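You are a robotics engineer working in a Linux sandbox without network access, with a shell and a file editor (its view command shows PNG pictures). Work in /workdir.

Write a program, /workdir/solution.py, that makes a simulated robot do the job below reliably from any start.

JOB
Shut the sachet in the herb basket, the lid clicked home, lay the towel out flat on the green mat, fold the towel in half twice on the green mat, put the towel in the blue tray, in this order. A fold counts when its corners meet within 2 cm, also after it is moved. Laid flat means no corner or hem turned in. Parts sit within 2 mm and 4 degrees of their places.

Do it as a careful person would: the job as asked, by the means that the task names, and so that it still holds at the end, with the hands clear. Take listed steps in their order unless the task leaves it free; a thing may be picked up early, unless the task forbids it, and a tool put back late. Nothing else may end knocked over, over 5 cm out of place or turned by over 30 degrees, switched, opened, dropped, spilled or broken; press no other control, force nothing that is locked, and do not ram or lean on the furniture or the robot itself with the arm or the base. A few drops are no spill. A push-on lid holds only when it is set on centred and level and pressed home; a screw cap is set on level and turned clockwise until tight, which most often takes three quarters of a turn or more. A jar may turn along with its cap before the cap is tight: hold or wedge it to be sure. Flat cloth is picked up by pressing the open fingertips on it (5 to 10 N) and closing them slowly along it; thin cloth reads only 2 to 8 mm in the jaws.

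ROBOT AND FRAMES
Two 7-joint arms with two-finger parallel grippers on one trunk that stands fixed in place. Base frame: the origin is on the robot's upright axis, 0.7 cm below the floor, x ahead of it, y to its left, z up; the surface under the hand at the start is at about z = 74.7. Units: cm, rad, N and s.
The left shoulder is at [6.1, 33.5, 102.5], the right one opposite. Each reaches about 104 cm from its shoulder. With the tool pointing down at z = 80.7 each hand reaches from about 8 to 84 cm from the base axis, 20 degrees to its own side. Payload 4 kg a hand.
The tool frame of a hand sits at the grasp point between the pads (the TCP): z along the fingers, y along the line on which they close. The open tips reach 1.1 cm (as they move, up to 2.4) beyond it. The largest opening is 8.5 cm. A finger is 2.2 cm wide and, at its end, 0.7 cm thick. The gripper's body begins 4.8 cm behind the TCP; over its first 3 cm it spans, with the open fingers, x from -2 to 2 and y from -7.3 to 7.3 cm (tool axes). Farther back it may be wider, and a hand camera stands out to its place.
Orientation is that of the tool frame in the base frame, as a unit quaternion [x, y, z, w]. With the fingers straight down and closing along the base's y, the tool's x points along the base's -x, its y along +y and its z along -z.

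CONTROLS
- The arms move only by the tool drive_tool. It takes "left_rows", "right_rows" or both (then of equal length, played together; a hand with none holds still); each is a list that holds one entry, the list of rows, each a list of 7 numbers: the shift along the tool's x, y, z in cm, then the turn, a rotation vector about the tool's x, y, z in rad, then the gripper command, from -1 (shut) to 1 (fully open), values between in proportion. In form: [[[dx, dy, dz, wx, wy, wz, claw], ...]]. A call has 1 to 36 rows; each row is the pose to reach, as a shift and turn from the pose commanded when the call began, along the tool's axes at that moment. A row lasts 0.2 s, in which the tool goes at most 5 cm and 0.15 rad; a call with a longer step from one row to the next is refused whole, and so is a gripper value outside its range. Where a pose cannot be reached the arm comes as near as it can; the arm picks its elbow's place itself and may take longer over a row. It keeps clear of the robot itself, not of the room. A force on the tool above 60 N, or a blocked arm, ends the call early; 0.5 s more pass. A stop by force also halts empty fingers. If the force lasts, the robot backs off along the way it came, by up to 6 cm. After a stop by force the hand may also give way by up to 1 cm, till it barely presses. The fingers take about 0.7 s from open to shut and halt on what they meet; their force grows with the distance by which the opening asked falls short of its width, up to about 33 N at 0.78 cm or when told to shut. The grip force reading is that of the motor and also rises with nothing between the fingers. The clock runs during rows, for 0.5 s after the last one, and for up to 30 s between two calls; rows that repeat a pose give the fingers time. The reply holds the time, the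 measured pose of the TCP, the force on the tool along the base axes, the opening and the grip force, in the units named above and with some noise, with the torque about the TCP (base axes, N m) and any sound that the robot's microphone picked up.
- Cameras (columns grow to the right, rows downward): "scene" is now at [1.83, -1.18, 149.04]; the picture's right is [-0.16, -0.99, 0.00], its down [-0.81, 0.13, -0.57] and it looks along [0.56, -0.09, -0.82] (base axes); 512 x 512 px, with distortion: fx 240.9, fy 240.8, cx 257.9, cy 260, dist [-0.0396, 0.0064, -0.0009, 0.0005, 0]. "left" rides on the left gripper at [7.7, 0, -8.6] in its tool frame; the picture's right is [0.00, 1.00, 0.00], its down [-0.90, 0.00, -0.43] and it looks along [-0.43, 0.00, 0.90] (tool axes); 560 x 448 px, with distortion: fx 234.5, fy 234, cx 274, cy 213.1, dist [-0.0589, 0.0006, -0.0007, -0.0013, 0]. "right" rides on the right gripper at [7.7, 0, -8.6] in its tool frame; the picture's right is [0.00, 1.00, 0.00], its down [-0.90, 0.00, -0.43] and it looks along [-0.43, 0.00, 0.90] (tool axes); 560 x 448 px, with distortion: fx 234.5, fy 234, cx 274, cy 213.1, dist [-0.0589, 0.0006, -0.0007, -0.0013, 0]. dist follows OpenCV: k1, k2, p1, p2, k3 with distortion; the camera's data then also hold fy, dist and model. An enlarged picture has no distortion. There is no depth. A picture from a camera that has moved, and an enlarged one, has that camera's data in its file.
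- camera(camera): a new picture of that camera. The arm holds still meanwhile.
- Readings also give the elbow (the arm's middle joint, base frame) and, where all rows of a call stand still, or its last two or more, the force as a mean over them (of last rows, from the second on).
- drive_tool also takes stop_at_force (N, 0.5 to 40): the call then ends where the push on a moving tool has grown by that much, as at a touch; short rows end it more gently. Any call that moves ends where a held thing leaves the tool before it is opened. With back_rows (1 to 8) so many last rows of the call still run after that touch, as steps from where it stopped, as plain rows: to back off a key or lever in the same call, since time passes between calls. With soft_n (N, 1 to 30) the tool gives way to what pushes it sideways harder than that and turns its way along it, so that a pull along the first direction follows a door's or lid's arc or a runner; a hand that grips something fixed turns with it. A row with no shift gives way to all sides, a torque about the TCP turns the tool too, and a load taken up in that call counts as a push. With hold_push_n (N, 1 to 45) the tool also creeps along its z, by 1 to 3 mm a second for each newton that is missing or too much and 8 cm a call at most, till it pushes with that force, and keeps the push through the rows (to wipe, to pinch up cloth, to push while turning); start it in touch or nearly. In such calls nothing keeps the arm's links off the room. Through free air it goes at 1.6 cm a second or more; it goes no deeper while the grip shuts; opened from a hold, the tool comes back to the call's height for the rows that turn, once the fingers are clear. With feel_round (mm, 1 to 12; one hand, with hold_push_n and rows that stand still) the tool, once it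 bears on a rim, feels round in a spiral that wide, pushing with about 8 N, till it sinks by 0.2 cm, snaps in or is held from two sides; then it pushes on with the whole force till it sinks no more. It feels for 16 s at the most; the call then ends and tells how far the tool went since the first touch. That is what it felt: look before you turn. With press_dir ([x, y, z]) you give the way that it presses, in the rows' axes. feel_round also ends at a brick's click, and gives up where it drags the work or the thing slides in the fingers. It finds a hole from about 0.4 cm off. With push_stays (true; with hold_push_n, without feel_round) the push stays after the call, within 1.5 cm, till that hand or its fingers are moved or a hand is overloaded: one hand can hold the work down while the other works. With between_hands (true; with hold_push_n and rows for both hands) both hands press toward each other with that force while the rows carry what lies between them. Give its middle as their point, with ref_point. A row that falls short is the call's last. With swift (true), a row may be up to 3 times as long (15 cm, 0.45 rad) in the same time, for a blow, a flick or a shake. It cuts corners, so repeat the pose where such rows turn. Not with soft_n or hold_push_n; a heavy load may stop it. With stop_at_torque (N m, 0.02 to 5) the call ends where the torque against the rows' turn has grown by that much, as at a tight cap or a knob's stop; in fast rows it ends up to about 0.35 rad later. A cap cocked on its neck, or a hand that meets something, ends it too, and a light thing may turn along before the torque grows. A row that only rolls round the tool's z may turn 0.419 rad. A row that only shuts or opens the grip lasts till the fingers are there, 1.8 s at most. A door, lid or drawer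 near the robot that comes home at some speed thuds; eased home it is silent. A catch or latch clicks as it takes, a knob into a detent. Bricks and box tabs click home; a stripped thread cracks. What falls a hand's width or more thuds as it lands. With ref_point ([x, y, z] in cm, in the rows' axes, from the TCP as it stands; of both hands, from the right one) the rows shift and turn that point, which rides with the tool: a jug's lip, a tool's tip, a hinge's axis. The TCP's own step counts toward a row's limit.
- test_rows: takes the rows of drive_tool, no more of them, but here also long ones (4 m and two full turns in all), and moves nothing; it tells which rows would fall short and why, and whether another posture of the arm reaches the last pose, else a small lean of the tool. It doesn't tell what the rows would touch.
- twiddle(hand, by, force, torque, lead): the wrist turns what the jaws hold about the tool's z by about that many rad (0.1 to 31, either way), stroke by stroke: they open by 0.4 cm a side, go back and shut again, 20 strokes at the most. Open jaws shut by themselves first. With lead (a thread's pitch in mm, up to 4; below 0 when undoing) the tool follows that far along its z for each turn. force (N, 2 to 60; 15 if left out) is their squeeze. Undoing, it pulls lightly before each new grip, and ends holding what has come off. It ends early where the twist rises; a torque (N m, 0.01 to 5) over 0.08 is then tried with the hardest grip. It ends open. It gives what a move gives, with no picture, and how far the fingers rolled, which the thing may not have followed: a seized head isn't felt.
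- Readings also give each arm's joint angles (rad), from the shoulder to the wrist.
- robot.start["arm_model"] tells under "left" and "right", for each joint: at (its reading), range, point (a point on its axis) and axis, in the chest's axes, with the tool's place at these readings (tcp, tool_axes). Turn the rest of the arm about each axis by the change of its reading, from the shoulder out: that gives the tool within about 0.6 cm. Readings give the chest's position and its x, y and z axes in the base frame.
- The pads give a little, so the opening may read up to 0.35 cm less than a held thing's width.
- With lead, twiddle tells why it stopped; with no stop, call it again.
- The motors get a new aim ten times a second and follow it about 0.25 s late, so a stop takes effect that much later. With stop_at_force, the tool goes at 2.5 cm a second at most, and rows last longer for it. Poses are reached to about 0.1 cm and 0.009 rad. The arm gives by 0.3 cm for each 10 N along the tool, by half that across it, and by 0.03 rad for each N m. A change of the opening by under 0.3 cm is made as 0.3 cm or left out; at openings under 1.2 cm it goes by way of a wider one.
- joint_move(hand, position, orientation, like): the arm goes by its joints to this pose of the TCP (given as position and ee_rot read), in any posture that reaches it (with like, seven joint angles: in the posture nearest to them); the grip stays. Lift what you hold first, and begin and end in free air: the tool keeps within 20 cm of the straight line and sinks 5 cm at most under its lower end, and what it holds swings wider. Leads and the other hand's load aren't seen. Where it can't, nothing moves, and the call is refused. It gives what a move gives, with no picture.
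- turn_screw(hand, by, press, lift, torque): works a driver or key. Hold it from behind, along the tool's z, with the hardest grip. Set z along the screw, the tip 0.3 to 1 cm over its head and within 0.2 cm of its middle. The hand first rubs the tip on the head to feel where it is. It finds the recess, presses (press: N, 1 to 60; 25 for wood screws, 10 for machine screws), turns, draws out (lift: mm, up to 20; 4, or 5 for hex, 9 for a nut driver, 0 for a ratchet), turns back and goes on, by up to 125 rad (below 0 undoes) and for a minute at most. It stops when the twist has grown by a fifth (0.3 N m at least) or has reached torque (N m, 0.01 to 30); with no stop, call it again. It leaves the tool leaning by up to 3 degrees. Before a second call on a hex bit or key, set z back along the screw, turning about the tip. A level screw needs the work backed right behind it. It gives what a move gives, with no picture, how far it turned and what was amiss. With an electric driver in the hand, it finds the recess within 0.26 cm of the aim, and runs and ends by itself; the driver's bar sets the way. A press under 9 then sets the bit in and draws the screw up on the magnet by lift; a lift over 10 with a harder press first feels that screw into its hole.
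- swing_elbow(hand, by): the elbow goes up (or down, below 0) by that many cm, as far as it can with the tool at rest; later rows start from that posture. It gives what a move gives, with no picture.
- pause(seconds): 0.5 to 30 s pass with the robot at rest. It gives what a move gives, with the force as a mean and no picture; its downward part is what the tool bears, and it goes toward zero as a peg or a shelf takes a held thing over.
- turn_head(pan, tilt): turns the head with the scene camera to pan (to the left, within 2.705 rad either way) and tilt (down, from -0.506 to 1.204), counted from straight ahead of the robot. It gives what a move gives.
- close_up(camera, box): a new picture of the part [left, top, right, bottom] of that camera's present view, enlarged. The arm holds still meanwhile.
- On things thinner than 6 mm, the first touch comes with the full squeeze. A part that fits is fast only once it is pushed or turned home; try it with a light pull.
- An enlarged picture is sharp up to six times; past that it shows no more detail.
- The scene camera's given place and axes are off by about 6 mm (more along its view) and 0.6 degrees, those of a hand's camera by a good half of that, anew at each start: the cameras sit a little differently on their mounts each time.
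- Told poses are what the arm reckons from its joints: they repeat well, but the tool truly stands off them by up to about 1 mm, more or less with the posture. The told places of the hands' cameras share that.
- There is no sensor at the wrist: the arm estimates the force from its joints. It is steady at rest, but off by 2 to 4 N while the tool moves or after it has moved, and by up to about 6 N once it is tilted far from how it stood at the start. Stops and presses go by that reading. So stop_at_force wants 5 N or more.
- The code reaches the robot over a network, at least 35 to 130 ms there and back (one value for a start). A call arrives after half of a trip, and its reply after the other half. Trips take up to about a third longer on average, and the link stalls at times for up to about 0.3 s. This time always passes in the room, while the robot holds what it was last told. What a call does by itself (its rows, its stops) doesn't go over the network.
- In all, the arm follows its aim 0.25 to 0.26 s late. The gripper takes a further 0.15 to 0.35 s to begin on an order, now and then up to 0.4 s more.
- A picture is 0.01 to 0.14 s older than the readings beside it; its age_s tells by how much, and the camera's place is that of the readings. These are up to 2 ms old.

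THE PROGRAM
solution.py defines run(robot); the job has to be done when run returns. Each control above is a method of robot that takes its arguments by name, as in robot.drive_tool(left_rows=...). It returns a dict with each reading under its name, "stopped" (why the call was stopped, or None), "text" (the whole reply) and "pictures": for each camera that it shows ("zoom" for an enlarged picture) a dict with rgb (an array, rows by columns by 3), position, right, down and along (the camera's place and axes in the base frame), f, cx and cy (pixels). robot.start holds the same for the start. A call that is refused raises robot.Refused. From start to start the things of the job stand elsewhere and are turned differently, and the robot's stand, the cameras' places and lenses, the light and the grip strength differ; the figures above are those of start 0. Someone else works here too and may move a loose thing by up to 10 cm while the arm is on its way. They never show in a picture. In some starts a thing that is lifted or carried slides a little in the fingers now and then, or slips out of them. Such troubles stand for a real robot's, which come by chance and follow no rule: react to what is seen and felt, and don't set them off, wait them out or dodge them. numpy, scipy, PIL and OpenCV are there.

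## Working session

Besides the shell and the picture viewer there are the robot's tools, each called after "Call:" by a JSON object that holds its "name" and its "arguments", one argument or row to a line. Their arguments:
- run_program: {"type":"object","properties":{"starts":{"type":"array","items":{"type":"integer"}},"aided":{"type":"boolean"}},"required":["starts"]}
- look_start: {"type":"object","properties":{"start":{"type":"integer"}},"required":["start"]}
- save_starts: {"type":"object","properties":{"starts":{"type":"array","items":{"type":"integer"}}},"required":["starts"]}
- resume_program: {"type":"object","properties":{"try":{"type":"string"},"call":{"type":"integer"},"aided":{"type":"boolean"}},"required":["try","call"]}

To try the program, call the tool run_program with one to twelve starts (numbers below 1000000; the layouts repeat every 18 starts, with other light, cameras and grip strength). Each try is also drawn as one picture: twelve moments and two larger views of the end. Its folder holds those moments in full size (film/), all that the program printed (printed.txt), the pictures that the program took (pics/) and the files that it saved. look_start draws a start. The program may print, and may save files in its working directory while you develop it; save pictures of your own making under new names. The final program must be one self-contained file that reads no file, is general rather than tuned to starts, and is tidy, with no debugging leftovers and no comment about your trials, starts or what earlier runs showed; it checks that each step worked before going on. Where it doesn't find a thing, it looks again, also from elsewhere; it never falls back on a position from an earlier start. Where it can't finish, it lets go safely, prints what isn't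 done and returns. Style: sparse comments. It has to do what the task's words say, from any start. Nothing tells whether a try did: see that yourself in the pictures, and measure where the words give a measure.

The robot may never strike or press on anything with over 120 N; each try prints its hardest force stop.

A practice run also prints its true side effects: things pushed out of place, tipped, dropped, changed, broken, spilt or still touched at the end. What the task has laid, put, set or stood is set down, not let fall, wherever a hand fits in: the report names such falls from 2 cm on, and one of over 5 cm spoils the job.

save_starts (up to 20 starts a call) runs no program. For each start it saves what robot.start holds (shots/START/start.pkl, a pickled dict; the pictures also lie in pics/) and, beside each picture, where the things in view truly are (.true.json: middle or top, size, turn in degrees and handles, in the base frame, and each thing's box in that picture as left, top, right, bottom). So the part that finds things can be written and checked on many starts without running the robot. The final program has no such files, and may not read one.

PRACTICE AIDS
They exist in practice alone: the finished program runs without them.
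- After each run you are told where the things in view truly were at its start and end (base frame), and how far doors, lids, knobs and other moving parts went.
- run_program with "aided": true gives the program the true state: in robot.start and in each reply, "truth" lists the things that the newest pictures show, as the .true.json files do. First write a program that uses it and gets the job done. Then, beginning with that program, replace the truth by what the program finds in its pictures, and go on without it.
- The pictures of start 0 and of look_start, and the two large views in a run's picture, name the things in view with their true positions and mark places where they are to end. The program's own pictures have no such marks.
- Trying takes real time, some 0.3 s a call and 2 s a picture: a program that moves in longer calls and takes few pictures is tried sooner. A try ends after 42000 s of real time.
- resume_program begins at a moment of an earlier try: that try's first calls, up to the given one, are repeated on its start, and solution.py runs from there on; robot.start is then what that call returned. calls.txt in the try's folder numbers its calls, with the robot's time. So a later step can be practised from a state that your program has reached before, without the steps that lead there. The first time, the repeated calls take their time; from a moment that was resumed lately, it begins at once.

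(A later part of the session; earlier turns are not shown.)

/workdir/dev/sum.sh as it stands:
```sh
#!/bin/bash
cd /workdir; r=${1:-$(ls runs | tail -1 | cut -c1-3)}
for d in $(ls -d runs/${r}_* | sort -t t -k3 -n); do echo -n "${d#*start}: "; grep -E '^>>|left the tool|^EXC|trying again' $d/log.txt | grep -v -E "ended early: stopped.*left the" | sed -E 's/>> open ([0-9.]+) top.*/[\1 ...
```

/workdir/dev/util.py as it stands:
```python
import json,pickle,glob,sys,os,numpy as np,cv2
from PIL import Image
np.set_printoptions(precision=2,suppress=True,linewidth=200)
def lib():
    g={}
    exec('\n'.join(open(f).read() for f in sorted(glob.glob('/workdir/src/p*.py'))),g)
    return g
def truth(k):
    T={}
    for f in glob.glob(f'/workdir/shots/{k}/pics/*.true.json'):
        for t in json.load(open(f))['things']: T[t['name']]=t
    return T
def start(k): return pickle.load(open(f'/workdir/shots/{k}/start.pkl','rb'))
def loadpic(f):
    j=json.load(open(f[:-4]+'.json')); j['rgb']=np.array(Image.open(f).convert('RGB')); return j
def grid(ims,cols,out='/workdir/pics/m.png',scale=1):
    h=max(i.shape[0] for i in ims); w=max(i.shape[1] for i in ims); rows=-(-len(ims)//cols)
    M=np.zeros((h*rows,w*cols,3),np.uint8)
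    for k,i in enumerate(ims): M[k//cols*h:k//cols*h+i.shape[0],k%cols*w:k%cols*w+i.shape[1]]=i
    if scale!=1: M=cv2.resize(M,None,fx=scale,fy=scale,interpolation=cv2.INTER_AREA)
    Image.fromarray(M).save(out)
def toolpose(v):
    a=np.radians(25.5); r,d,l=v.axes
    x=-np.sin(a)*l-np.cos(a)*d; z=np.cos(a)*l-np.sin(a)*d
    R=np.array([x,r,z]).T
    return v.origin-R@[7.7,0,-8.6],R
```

```bash
cd /workdir && dev/sum.sh
```

```text
0: [0.26] l3 [0.39] l3 r1+8.2 [0.52] l3 r1+4.6 [0.52] l3 r0 [0.6] l3 r0 [0.95] l3 r0 [1.0] l3 r0 F1 (0.5 0.1 0.9)(0.6 0.9 1.4) top 2.1 [40.88 15.81] l1 F2 (0.4 0.2 0.4)(0.6 1.3 1.0)(-0.1 0.4 1.7) max 1.4 top 3.6 [21.64 17.08] r2+18.9 T max 1.8 [0.6 1.2 0.7] top 4.4 
1: [0.27] l2+10.2 MOVED [0.27] l1 [0.55] l1 r3 [0.57] l0 [0.46] l0 r2 [0.55] l1 r2 MOVED [0.55] l0 r3 [0.99] l0 r3 [1.0] l1 r2 [1.0] 
3: [0.27] l2+10.4 [0.41] l0 [0.45] l0 r2 [0.53] l0 r2 [0.55] l1 r2 [0.98] l1 r2 F1 (0.9 0.6 2.0)(-0.4 1.1 0.8) top 2.3 [41.08 15.48] l3 F2 (0.2 0.6 0.5)(-0.9 3.2 0.1)(-0.8 2.7 1.6) max 3.4 top 3.3 [22.23 16.48] r0+18.2 T max 3.9 [2.2 3.9 2. ] top 4.4 
4: [0.25] l3 [0.5] l3 r1+8.3 [0.55] l3 r1+10.1 MOVED [0.55] l3 r1+10.2 MOVED [0.55] l1+3.5 [0.47] l1 r2 [1.0] l0 r3 F1 (0.6 0.5 0.9)(0.2 0.9 1.6) top 2.1 [40.65 15.43] l3 F2 (0.5 0.5 0.4)(-0.3 2.6 0.2)(-0.8 1.6 1.6) max 2.6 top 3.2 [22.09 16.28] r1+17.4 T max 4.2 [3.4 1.4 4.2] top 4.1 
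5: [0.24] l0+3.4 [0.41] l0+2.5 r2 EMPTY [0.43] l2 [0.47] l2 r0 [0.55] l2 r1 [0.44] l2 r1 [0.45] l2 r1 [0.45] l2 r1 [0.45] l2 r1 [0.44] 
10: [0.26] l3 [0.5] l3 r1+5.5 [0.53] l3 r1+5.0 [0.55] l3 r1+6.3 [0.53] l3 r1+4.5 [0.57] l3 r1 [0.57] l3 r1 [0.55] l3 r1 [0.58] l2 r1 [1.0] l2 r1 F1 (1.2 0.5 1.7)(-0.3 1.2 0.4) top 2.3 [40.68 15.41] l0 F2 (0.4 0.5 0.4)(-0.3 3.0 0.3)(-0.2 2.7 1.4) max 3.0 top 3.1 [21.69 16.33] r3+18.5 T max 3.6 [0.8 3.6 2.2] top 3.8 
11: [0.24] l3 [0.37] l3+2.2 r0 [0.98] l2 r1 [1.0] l3 r0 F1 (0.3 -0.2 0.5)(1.9 0.6 1.8) top 2.2 [40.48 16.08] l1 F2 (0.3 -0.2 0.6)(1.4 1.0 1.3)(-0.7 -0.5 2.2) max 2.6 top 4.2 [21.6 16.64] r1+18.3 T max 2.2 [1.1 2.2 2.1] top 5.4 
13: [0.28] l2+10.0 [0.4] l3+9.7 [0.35] l1 [0.41] l1 r3+4.3 [0.57] l0 r3+2.1 EMPTY [0.56] l0 r3 [0.86] l1 r2+4.2 [0.92] l0 r3 [1.0] l1 r2 F1 (1.3 0.8 2.1)(-0.6 1.1 0.9) top 2.3 [40.62 15.58] l3 F2 (0.5 0.9 0.3)(-1.2 2.9 0.0)(-0.8 2.5 1.5) max 3.1 top 3.1 [21.9 16.12] r0+18.3 T max 4.7 [0.7 4.7 3.2] top 4.0 
15: [0.27] l2+10.0 [0.44] l0 [0.42] l0 r3+2.1 [0.97] l1 r2 F1 (2.1 0.6 1.5)(0.7 0.6 1.0) top 2.2 [40.58 16.22] l3 F2 (1.7 0.6 1.1)(0.4 -1.5 1.6)(-0.6 -2.7 1.8) max 4.0 top 4.2 [21.34 16.71] r3+18.8 EXC Trouble('a move ended early: out of reach') [('put_away', 988), ('g', 1032), ('take', 819), ('inspect', 810), ('move', 259)] 
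16: [0.26] l2+9.7 [0.44] l2+9.7 r0 [0.51] l2+10.1 r0 [0.51] l2+10.3 r0 [0.5] l2+10.2 r0 [0.52] l2+10.3 r0 [0.53] l2+10.3 r0 [0.45] l2+5.8 r0 [0.45] l2+3.6 r0 EMPTY [0.45] 
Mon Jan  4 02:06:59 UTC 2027
```

```bash
cd /workdir && python3 dev/corn.py 7 58 3.6 $(ls runs/040_start5/pics/*zoom.png | sed -n 7,9p; ls runs/040_start10/pics/*zoom.png | sed -n '4,5p;9,10p'; ls runs/040_start16/pics/*zoom.png | sed -n 4,5p; ls runs/040_start4/pics/*zoom.png | sed -n 4,5p;  ls runs/040_start0/pics/*zoom.png | sed -n 4,6p; ls runs/040_start1/pics/*zoom.png | sed -n '5,6p;10p'; ls runs/040_start13/pics/*zoom.png | sed -n '4,5p;9p'; ls runs/040_start3/pics/*zoom.png | sed -n 6p); grep -h ">> open \(1\|0.9\)" runs/040_start{1,11,15,3}/log.txt | cut -c4-170
```

```text
open 0.99 top 1.0 area 0.94 sides [38.64 28.85 38.96 28.  ] bulge [0.72 0.26 0.82 0.49] flaw [0.96 0.29 0.55 0.76] true [38.98 28.94 39.55 29.3 ]
open 1.0 top 1.1 area 0.94 sides [38.88 28.81 38.88 28.1 ] bulge [0.41 0.24 0.68 0.47] flaw [0.93 0.41 0.48 0.69] true [39.21 29.06 39.68 29.31]
open 1.0 top 1.1 area 0.94 sides [39.21 28.81 38.55 28.38] bulge [0.52 0.28 0.45 0.43] flaw [0.68 0.45 0.18 0.66] true [39.68 29.2  38.96 29.43]
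open 0.98 top 1.2 area 0.97 sides [40.03 29.07 38.35 28.5 ] bulge [1.27 0.22 0.79 0.71] flaw [0.43 0.3  0.39 0.53] true [38.73 29.1  39.86 28.53]
open 1.0 top 1.2 area 0.99 sides [39.13 29.06 39.65 29.21] bulge [0.48 0.11 0.52 0.2 ] flaw [0.75 0.3  0.41 0.52] true [39.9  29.1  39.01 29.42]
open 0.97 top 1.2 area 0.97 sides [39.31 29.63 39.92 28.98] bulge [0.9  0.21 0.94 1.08] flaw [0.87 0.41 0.49 0.35] true [38.65 28.62 39.63 29.28]
open 0.98 top 1.7 area 0.97 sides [39.91 29.11 39.4  29.16] bulge [0.94 0.83 1.   0.29] flaw [0.75 0.41 0.55 0.62] true [39.71 29.18 38.55 28.33]
```

View /workdir/pics/m.png

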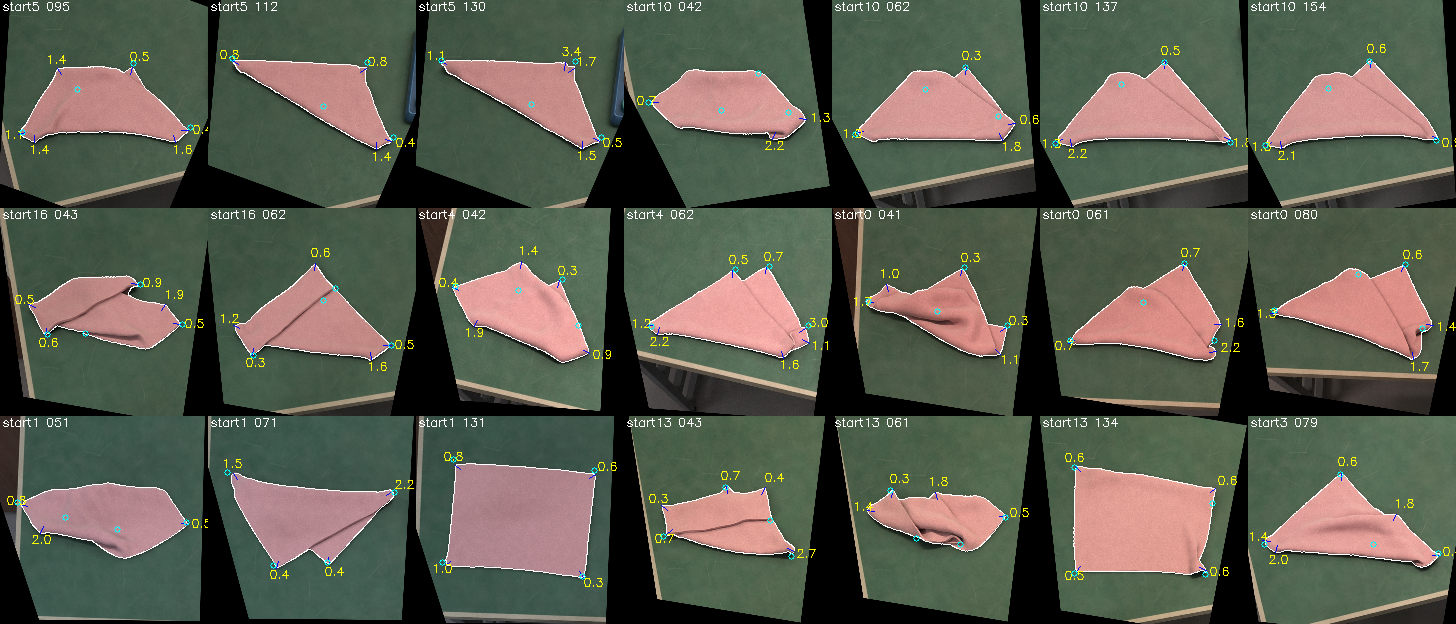

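```bash
cd /workdir && ls && ls dev src && wc -l src/*.py && cat src/p1_core.py
```

```text
dev
pics
runs
shots
solution.py
src
start0
dev:
_cal.py
_p.py
b1.py
b2.py
b3.py
b4.py
base0.py
corn.py
dbg.py
dry.py
e1.py
e10.py
e11.py
e12.py
e13.py
e14.py
e15.py
e2.py
e3.py
e4.py
e5.py
e6.py
e7.py
e8.py
e9.py
hooks.py
lint.py
masks.py
mk.sh
mont.py
pinches.py
res.sh
show.sh
sites.py
sum.sh
t1.py
t2.py
t3.py
t4.py
tail.py
tl.py
util.py

src:
p1_core.py
p2_vision.py
p3_basket.py
p4_towel.py
  282 src/p1_core.py
  203 src/p2_vision.py
  225 src/p3_basket.py
  287 src/p4_towel.py
  997 total
"""Shuts the sachet in the herb basket, spreads the towel, folds it twice and lays it in the tray.

Lengths are in cm, angles in rad. A tool pose is the vector [x, y, z, yaw, lean x, lean y, opening]:
yaw is the heading of the camera's side, lean the way the fingers point, as an angle from straight down.
"""
import collections
import contextlib
import itertools

import cv2
import numpy as np
from scipy import ndimage
from scipy.optimize import least_squares
from scipy.spatial.transform import Rotation

PI = np.pi
UP = np.array([0.0, 0.0, 1.0])
SIDE = {"left": 1, "right": -1}
OTHER = {"left": "right", "right": "left"}
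UPPER_ARM, FOREARM, HAND = 42.08, 31.43, 30.95
WIDE = 8.5


class Trouble(Exception):
    """A step went wrong and may be tried again."""


def persist(step, recover, times):
    for left in range(times - 1, -1, -1):
        try:
            return step()
        except Trouble as trouble:
            if not left:
                raise
            print(f"{trouble}; trying again")
        with contextlib.suppress(Trouble):
            recover()


def norm(v):
    return float(np.linalg.norm(v))


def unit(v):
    return np.asarray(v, float) / max(norm(v), 1e-9)


def heading(v):
    return float(np.arctan2(v[1], v[0]))


def towards(angle):
    return np.array([np.cos(angle), np.sin(angle)])


def left_of(v):
    return np.array([-v[1], v[0]])


def wrap(angle, period=2 * PI):
    return (angle + period / 2) % period - period / 2


def at(xy, z):
    return np.array([xy[0], xy[1], z], float)


def pose(p, yaw, lean=(0, 0), opening=WIDE):
    return np.array([*p, yaw, *lean, opening], float)


def moved(q, shift=(0, 0, 0), opening=None):
    return np.array([*(q[:3] + shift), *q[3:6], q[6] if opening is None else opening])


def lean_matrix(lean):
    return Rotation.from_rotvec([lean[1], -lean[0], 0]).as_matrix()


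def tool_axes(q):
    c, s = towards(q[3])
    return lean_matrix(q[4:6]) @ np.array([[c, s, 0], [s, -c, 0], [0, 0, -1]])


def tip_length(opening):
    """How far the fingertips reach beyond the TCP."""
    return 1.1 + 0.935 * (np.sqrt(5.715 ** 2 - (opening / 2 - 0.49) ** 2) - 4.3)


def tips_at(p, yaw, lean=(0, 0), opening=0.0):
    """The pose that has the point between the fingertips at p."""
    q = pose(p, yaw, lean, opening)
    return moved(q, -tool_axes(q)[:, 2] * tip_length(opening))


def shoulder(hand):
    return np.array([6.1, 33.5 * SIDE[hand], 102.5])


def outward(hand, p):
    return unit(p[:2] - shoulder(hand)[:2])


def ease(hand, q):
    """Room left to the arm's nearest limit, roughly in rad; below 0 the pose is out of reach."""
    z = tool_axes(q)[:, 2]
    wrist = q[:3] - HAND * z - shoulder(hand)
    d = norm(wrist)
    if not 24.5 < d < 73:
        return min(d - 24.5, 73 - d) / 10
    bend = np.arccos((d * d + FOREARM ** 2 - UPPER_ARM ** 2) / (2 * d * FOREARM))
    slope = np.arcsin(wrist[2] / d) - bend
    forearm = at(unit(wrist[:2]) * np.cos(slope), np.sin(slope))
    return min(2.04 - np.arccos(np.clip(forearm @ z, -1, 1)), (d - 24.5) / 10, (73 - d) / 10,
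               1.25 + SIDE[hand] * heading(wrist), 2.5 - abs(q[3] - heading(wrist)))


def least_lean(hand, points, yaw, lean=(0, 0), level=False):
    """The lean nearest the given one with which the fingertips reach all the points; level keeps both tips level."""
    out = outward(hand, np.mean(points, axis=0))
    if level:
        out = towards(yaw) * np.copysign(1, out @ towards(yaw))
    options = [lean + out * a for a in sorted(np.arange(-0.4, 1.1, 0.04), key=abs)]
    rooms = []
    for option in options:
        rooms.append(min(ease(hand, tips_at(p, yaw, option)) for p in points))
        if rooms[-1] >= 0.08:
            return option
    return options[int(np.argmax(rooms))]


def reaching(hand, p, yaw, lean=(0, 0), opening=0.0):
    return tips_at(p, yaw, least_lean(hand, [p], yaw, lean), opening)


def over_view(q, place):
    """The pose shifted so that the hand's camera looks about straight down on the place."""
    camera = q[:3] + tool_axes(q) @ [7.7, 0, -8.6]
    return moved(q, at(place[:2] + 1.5 * towards(q[3]) - camera[:2], 0))


class View:
    """A picture with its camera."""

    def __init__(self, picture, shift=0.0):
        self.rgb = np.asarray(picture["rgb"], np.uint8)
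        self.origin = np.asarray(picture["position"], float) + shift
        self.axes = np.array([picture["right"], picture["down"], picture["along"]], float)
        self.focal = np.array([picture["f"], picture.get("fy") or picture["f"]])
        self.centre = np.array([picture["cx"], picture["cy"]])
        self.dist = np.zeros(5) if picture.get("dist") is None else np.asarray(picture["dist"], float)

    def distort(self, xy):
        k1, k2, p1, p2, k3 = self.dist
        x, y = xy[..., 0], xy[..., 1]
        r2 = np.minimum(x * x + y * y, 4.0)
        g = 1 + r2 * (k1 + r2 * (k2 + r2 * k3))
        return np.stack([x * g + 2 * p1 * x * y + p2 * (r2 + 2 * x * x),
                         y * g + p1 * (r2 + 2 * y * y) + 2 * p2 * x * y], -1)

    def project(self, points):
        c = (np.asarray(points, float) - self.origin) @ self.axes.T
        return self.distort(c[..., :2] / np.maximum(c[..., 2:], 0.1)) * self.focal + self.centre

    def rays(self, pixels):
        seen = (np.asarray(pixels, float) - self.centre) / self.focal
        xy = seen
        for _ in range(8):
            xy = xy + seen - self.distort(xy)
        return xy @ self.axes[:2] + self.axes[2]

    def on_plane(self, pixels, z):
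        rays = self.rays(pixels)
        return self.origin[:2] + rays[..., :2] * (z - self.origin[2]) / np.minimum(rays[..., 2:], -0.02)

    def sample(self, points):
        """Colours at a grid of points; black outside the picture."""
        return cv2.remap(self.rgb, self.project(points).astype(np.float32), None, cv2.INTER_LINEAR)


class Body:
    """The robot's arms and cameras."""

    def __init__(self, robot):
        self.robot = robot
        self.state = robot.start
        self.asked = {hand: WIDE for hand in SIDE}
        self.mount_error = {camera: np.zeros(3) for camera in ("left", "right", "scene")}

    def call(self, control, **arguments):
        try:
            reply = getattr(self.robot, control)(**arguments)
        except self.robot.Refused as refusal:
            raise Trouble(f"{control} was refused: {refusal}")
        if "left_position" in reply:
            self.state = reply
        return reply

    def position(self, hand):
        return np.array(self.state[hand + "_position"], float)

    def axes(self, hand):
        return Rotation.from_quat(self.state[hand + "_ee_rot"]).as_matrix()

    def opening(self, hand):
        return self.state[hand + "_opening"]

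    def push(self, hand):
        return (self.state.get(hand + "_mean force") or self.state[hand + "_wrist_force"])[2]

    def heard(self, *sounds):
        return any(line.startswith("heard") and sound in line
                   for line in self.state["text"].splitlines() for sound in sounds)

    def tips(self, hand):
        return self.position(hand) + self.axes(hand)[:, 2] * tip_length(self.opening(hand))

    def pose(self, hand):
        p, axes = self.position(hand), self.axes(hand)
        lean = unit(axes[:2, 2]) * np.arccos(np.clip(-axes[2, 2], -1, 1))
        ahead = heading(outward(hand, p - HAND * axes[:, 2]))
        yaw = ahead + wrap(heading(lean_matrix(lean).T @ axes[:, 0]) - ahead)
        return pose(p, yaw, lean, self.asked[hand])

    def drive(self, paths, **options):
        """Plays one pose a row for each hand; tells whether the robot stopped early."""
        for first in range(0, len(next(iter(paths.values()))), 36):
            rows = {}
            for hand, path in paths.items():
                p, back = self.position(hand), self.axes(hand).T
                part = path[first:first + 36]
                rows[hand + "_rows"] = [[
                    np.r_[back @ (q[:3] - p), Rotation.from_matrix(back @ tool_axes(q)).as_rotvec(),
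                          np.clip(2 * q[6] / WIDE - 1, -1, 1)].tolist() for q in part]]
                self.asked[hand] = part[-1][6]
            if self.call("drive_tool", **rows, **options)["stopped"]:
                return True
            for hand, path in paths.items():
                if not options and norm(self.position(hand) - path[first:first + 36][-1][:3]) > 1.5:
                    return True
        return False

    def move(self, ways, step=4.5, **options):
        """Takes the hands through their waypoints together, at most step cm a row."""
        now = {hand: self.pose(hand) for hand in ways}
        paths = {hand: [] for hand in ways}
        for aims in zip(*ways.values()):
            gaps = {hand: aim - now[hand] for hand, aim in zip(ways, aims)}
            n = 1 + int(max(max(norm(g[:3]) / step, (abs(g[3]) + norm(g[4:6])) / 0.14) for g in gaps.values()))
            for hand, gap in gaps.items():
                paths[hand] += [now[hand] + gap * (k + 1) / n for k in range(n)]
                now[hand] = now[hand] + gap
        stopped = self.drive(paths, **options)
        if options:
            return stopped
        if not self.state["stopped"] and 0.7 < max(norm(self.position(hand) - now[hand][:3]) for hand in now) < 4:
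            stopped = self.drive({hand: [(self.pose(hand) + q) / 2, q] for hand, q in now.items()})
        if stopped:
            raise Trouble(f"a move ended early: {self.state['stopped'] or 'out of reach'}")
        return False

    def go(self, hand, *way, **options):
        return self.move({hand: way}, **options)

    def grip(self, opening, *hands):
        self.drive({hand: [moved(self.pose(hand), opening=opening)] for hand in hands})

    def look(self, camera):
        picture = self.call("camera", camera=camera)["pictures"][camera]
        return self.view(camera, picture)

    def view(self, camera, picture):
        error = self.mount_error[camera]
        return View(picture, error if camera == "scene" else self.axes(camera) @ error)

    def zoom(self, camera, view, points):
        """A close-up of the part of the view that holds the points."""
        pixels, size = view.project(points), np.array(view.rgb.shape[1::-1])
        half = size / 2 * min(1.0, np.max(np.ptp(pixels, axis=0) / size))
        middle = np.clip((pixels.min(axis=0) + pixels.max(axis=0)) / 2, half, size - half)
        box = [int(v) for v in (*(middle - half), *(middle + half))]
        return self.view(camera, self.call("close_up", camera=camera, box=box)["pictures"]["zoom"])
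```

```bash
cd /workdir && cat src/p2_vision.py
```

```text
TRAY_SIZE, TRAY_RIM, TRAY_FLOOR = np.array([36.0, 26.0]), 3.5, 0.4
PROFILES = {  # (radius, height over the foot) of what makes a part's outline
    "sachet": [(1.4, 0.0), (1.83, 0.45), (1.83, 2.75), (1.4, 3.2)],
    "lid": [(2.8, 0.0), (2.8, 1.0), (0.8, 2.7)],
    "basket": [(2.15, 0.0), (2.77, 3.3), (2.77, 3.6), (2.45, 4.4)],
}
COMPASS = towards(np.linspace(0, 2 * PI, 48, endpoint=False)).T


def tints(rgb):
    logs = np.log(cv2.GaussianBlur(rgb.astype(np.float32), (0, 0), 0.8) + 6)
    return logs[..., 0] - logs[..., 1], logs[..., 2] - logs[..., 1]


def colours(rgb):
    """A mask for each thing's colour; the mat serves as the white balance."""
    red, blue = tints(rgb)
    mat = (red < -0.08) & (blue + red / 2 < -0.15) & (abs(blue - red - 0.05) < 0.25)
    if mat.mean() > 0.05:
        red = red - np.clip(np.median(red[mat]) + 0.27, -0.12, 0.12)
        blue = blue - np.clip(np.median(blue[mat]) + 0.19, -0.12, 0.12)
    cool, green = blue - red, -blue - red / 2
    return {
        "mat": (abs(cool - 0.05) < 0.22) & (green > 0.18),
        "tray": (cool > 0.24) & (green < 0.13),
        "towel": (red > 0.12) & (blue > -0.11 - 0.15 * red),
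        "olive": (cool < -0.17) & (green > 0.22),
        "teal": (cool > 0.25) & (green > 0.13),
        "greenish": (cool > -0.1) & (green > 0.1) & (red < -0.1),
        "grey": (cool < 0.2) & (green < 0.19) & (red < 0.25),
        "not blue": cool < 0.07,
    }


def part_masks(name, masks):
    """Several masks for a part, as glare or its background may spoil one."""
    return {"sachet": [masks["olive"]], "lid": [masks["teal"], masks["greenish"]],
            "basket": [masks["grey"], masks["grey"] & masks["not blue"], masks["not blue"]]}[name]


def blobs(mask, speck=3):
    """Outer contours in pixels, the largest first."""
    kernel = cv2.getStructuringElement(cv2.MORPH_ELLIPSE, (speck, speck))
    mask = cv2.morphologyEx(cv2.medianBlur(np.uint8(mask), 3), cv2.MORPH_OPEN, kernel)
    contours, _ = cv2.findContours(mask, cv2.RETR_LIST, cv2.CHAIN_APPROX_NONE)
    outer = [c for c in contours if cv2.contourArea(c, True) < -20]
    return [c[:, 0].astype(float) for c in sorted(outer, key=cv2.contourArea, reverse=True)]


def area(polygon):
    return cv2.contourArea(np.float32(polygon))


def depth_in(polygon, p):
    return cv2.pointPolygonTest(np.float32(polygon), (float(p[0]), float(p[1])), True)


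def bounding_box(polygon):
    """Middle, long axis (leftward) and size of the smallest rectangle round the polygon."""
    middle, size, degrees = cv2.minAreaRect(np.float32(polygon))
    axis = towards(np.radians(degrees) + (PI / 2 if size[0] < size[1] else 0))
    return np.array(middle), axis * np.copysign(1, axis[1]), np.array(sorted(size, reverse=True))


def rectangle(middle, axis, size):
    return np.array([middle + axis * a * size[0] / 2 + left_of(axis) * b * size[1] / 2
                     for a, b in ((1, 1), (-1, 1), (-1, -1), (1, -1))])


def fit_solid(view, pixels, solid, guess):
    """Fits a convex solid's outline to a blob; gives its parameters and the misfit in cm."""
    seen = (pixels @ COMPASS.T).max(axis=0) + 0.4
    pixel = (solid(guess).mean(axis=0) - view.origin) @ view.axes[2] / view.focal[0]
    fit = least_squares(lambda x: (view.project(solid(x)) @ COMPASS.T).max(axis=0) - seen, guess,
                        loss="soft_l1", max_nfev=30)
    return fit.x, np.percentile(abs(fit.fun), 75) * abs(pixel)


def part_solid(name, foot):
    return np.concatenate([np.c_[COMPASS * r, np.full(len(COMPASS), h)] for r, h in PROFILES[name]]) + foot


def find_part(view, name, z, near, within, tolerance, any_height=False):
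    """The middle of the part's foot, or None."""
    radius, height = PROFILES[name][1]
    best, least = None, tolerance
    for pixels in itertools.chain(*(blobs(mask, 5)[:25] for mask in part_masks(name, colours(view.rgb)))):
        polygon = view.on_plane(pixels, z + height)
        middle = polygon.mean(axis=0)
        if norm(middle - near[:2]) < within and 0.5 < area(polygon) / (PI * radius ** 2) < 3.5:
            x, misfit = fit_solid(view, pixels, lambda x: part_solid(name, [*x, z][:3]),
                                  at(middle, z) if any_height else middle)
            if misfit < least:
                best, least = np.array([*x, z][:3]), misfit
    return best


def find_mat(view, z):
    polygons = [view.on_plane(p, z) for p in blobs(colours(view.rgb)["mat"], 5)[:6]]
    polygons = [p for p in polygons if area(p) > 150 and np.abs(p).max() < 150]
    if not polygons or area(polygons[0]) < 1500:
        return None
    return cv2.convexHull(np.float32(np.concatenate(polygons)))[:, 0].astype(float)


def find_tray(view, z, mat):
    """The tray's middle and long axis, or None."""
    def solid(x):
        return np.array([at(p, z + h) for p in rectangle(x[:2], towards(x[2]), TRAY_SIZE) for h in (0.3, TRAY_RIM)])

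    masks = colours(view.rgb)
    for pixels in blobs(ndimage.binary_closing(masks["tray"] | masks["teal"]))[:4]:
        middle, axis, size = bounding_box(view.on_plane(pixels, z + TRAY_RIM))
        if depth_in(mat, middle) > 0 and size[1] > 15:
            x, misfit = fit_solid(view, pixels, solid, np.array([*middle, heading(axis)]))
            if misfit < 1.5:
                return x[:2], towards(x[2])
    return None


def finger_outline(opening):
    """Points on the open fingertips' outline as the hand's camera sees it, in the tool's axes."""
    y, z = opening / 2, tip_length(opening)
    edges = [((0.83, y + 0.8, z - 0.5), (0.83, y + 0.8, z - 0.1)), ((0.83, y + 0.7, z), (0.83, y + 0.2, z)),
             ((0.7, y, z), (-0.7, y, z)), ((-1.07, y, z - 0.4), (-1.07, y, z - 2.2))]
    side = np.concatenate([np.linspace(a, b, 10) for a, b in edges])
    return np.concatenate([side, side * [1, -1, 1]])


def camera_offset(view, fingers):
    """How far the camera truly is from its told place, by where it sees the fingertips against the mat."""
    red, blue = tints(view.rgb)
    green = np.uint8(np.clip(-(red + blue) * 250 + 60, 0, 255))
    _, behind = cv2.threshold(cv2.medianBlur(green, 5), 0, 1, cv2.THRESH_OTSU)
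    field = ndimage.distance_transform_edt(behind) - ndimage.distance_transform_edt(1 - behind)
    field = ndimage.gaussian_filter(field - np.sign(field) / 2, 1)

    def misses(offset):
        u, v = view.project(fingers - offset).T
        return np.r_[ndimage.map_coordinates(field, [v, u], order=1, mode="nearest"), offset]

    fits = [least_squares(misses, guess, loss="soft_l1") for guess in itertools.product((-0.3, 0.3), repeat=3)]
    best = min(fits, key=lambda fit: fit.cost)
    return best.x if np.percentile(abs(best.fun), 75) < 3.5 else None


Corner = collections.namedtuple("Corner", "place inward angle flaw")


def find_towel(view, z, mat):
    """The towel's outline at height z, anticlockwise with a point every 2 mm, or None."""
    for pixels in blobs(colours(view.rgb)["towel"], 3)[:6]:
        outline = view.on_plane(pixels, z)
        if area(outline) > 40 and depth_in(mat, np.median(outline, axis=0)) > -3:
            outline = outline[::int(np.sign(cv2.contourArea(np.float32(outline), True)))]
            outline = ndimage.gaussian_filter1d(outline, 1, axis=0, mode="wrap")
            run = np.cumsum(np.linalg.norm(outline - np.roll(outline, 1, axis=0), axis=1))
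            return np.stack([np.interp(np.arange(0, run[-1], 0.2), run, v, period=run[-1]) for v in outline.T], -1)
    return None


def fit_line(points):
    """A point on the line, its direction along the points, and how far they stray from it."""
    middle = points.mean(axis=0)
    way = np.linalg.svd(points - middle, full_matrices=False)[2][0]
    return middle, way * np.copysign(1, way @ (points[-1] - points[0])), np.std(points @ left_of(way))


def corners_of(outline):
    """The outline's convex points; flaw grows as one looks less like a corner of the cloth."""
    back, ahead = (np.roll(outline, k, axis=0) - outline for k in (9, -9))
    angles = (np.arctan2(*back.T[::-1]) - np.arctan2(*ahead.T[::-1])) % (2 * PI)
    corners = []
    for i in np.flatnonzero((angles == ndimage.minimum_filter1d(angles, 15, mode="wrap")) & (angles < 2.5)):
        (p, a, bend_a), (q, b, bend_b) = (fit_line(outline.take(i + k * np.arange(3, 16), axis=0, mode="wrap"))
                                          for k in (-1, 1))
        angle, inward = np.arccos(np.clip(a @ b, -1, 1)), unit(a + b)
        tip = p + a * np.linalg.lstsq(np.c_[a, -b], q - p, rcond=None)[0][0]
        blunt = np.linalg.norm(outline - tip, axis=1).min()
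        flaw = max(angle - 1.6, 0) * 2 + max(1.3 - angle, 0) + blunt * np.sin(angle / 2) * 2 + (bend_a + bend_b) * 3
        corners.append(Corner(tip if norm(tip - outline[i]) < 0.8 else outline[i], inward, angle, flaw))
    return corners


def edges_of(corner):
    """The ways in which the outline leaves the corner, onward and back."""
    return [towards(heading(corner.inward) + side * min(corner.angle, 1.75) / 2) for side in (-1, 1)]


def quadrilateral(outline):
    """The near left, near right, far right and far left corner; None if there aren't four."""
    corners = corners_of(outline)
    picks = [min(range(len(corners)), key=lambda k: norm(corners[k].place - p), default=None)
             for p in rectangle(*bounding_box(outline))]
    return [corners[k] for k in picks] if len(set(picks)) == 4 else None


def bulge(outline, a, b):
    """How far the outline strays from the straight line on its way from a to b."""
    i, j = (np.argmin(np.linalg.norm(outline - p, axis=1)) for p in (a, b))
    return np.abs((np.roll(outline, -i, axis=0)[:(j - i) % len(outline) + 1] - a) @ left_of(unit(b - a))).max()
```

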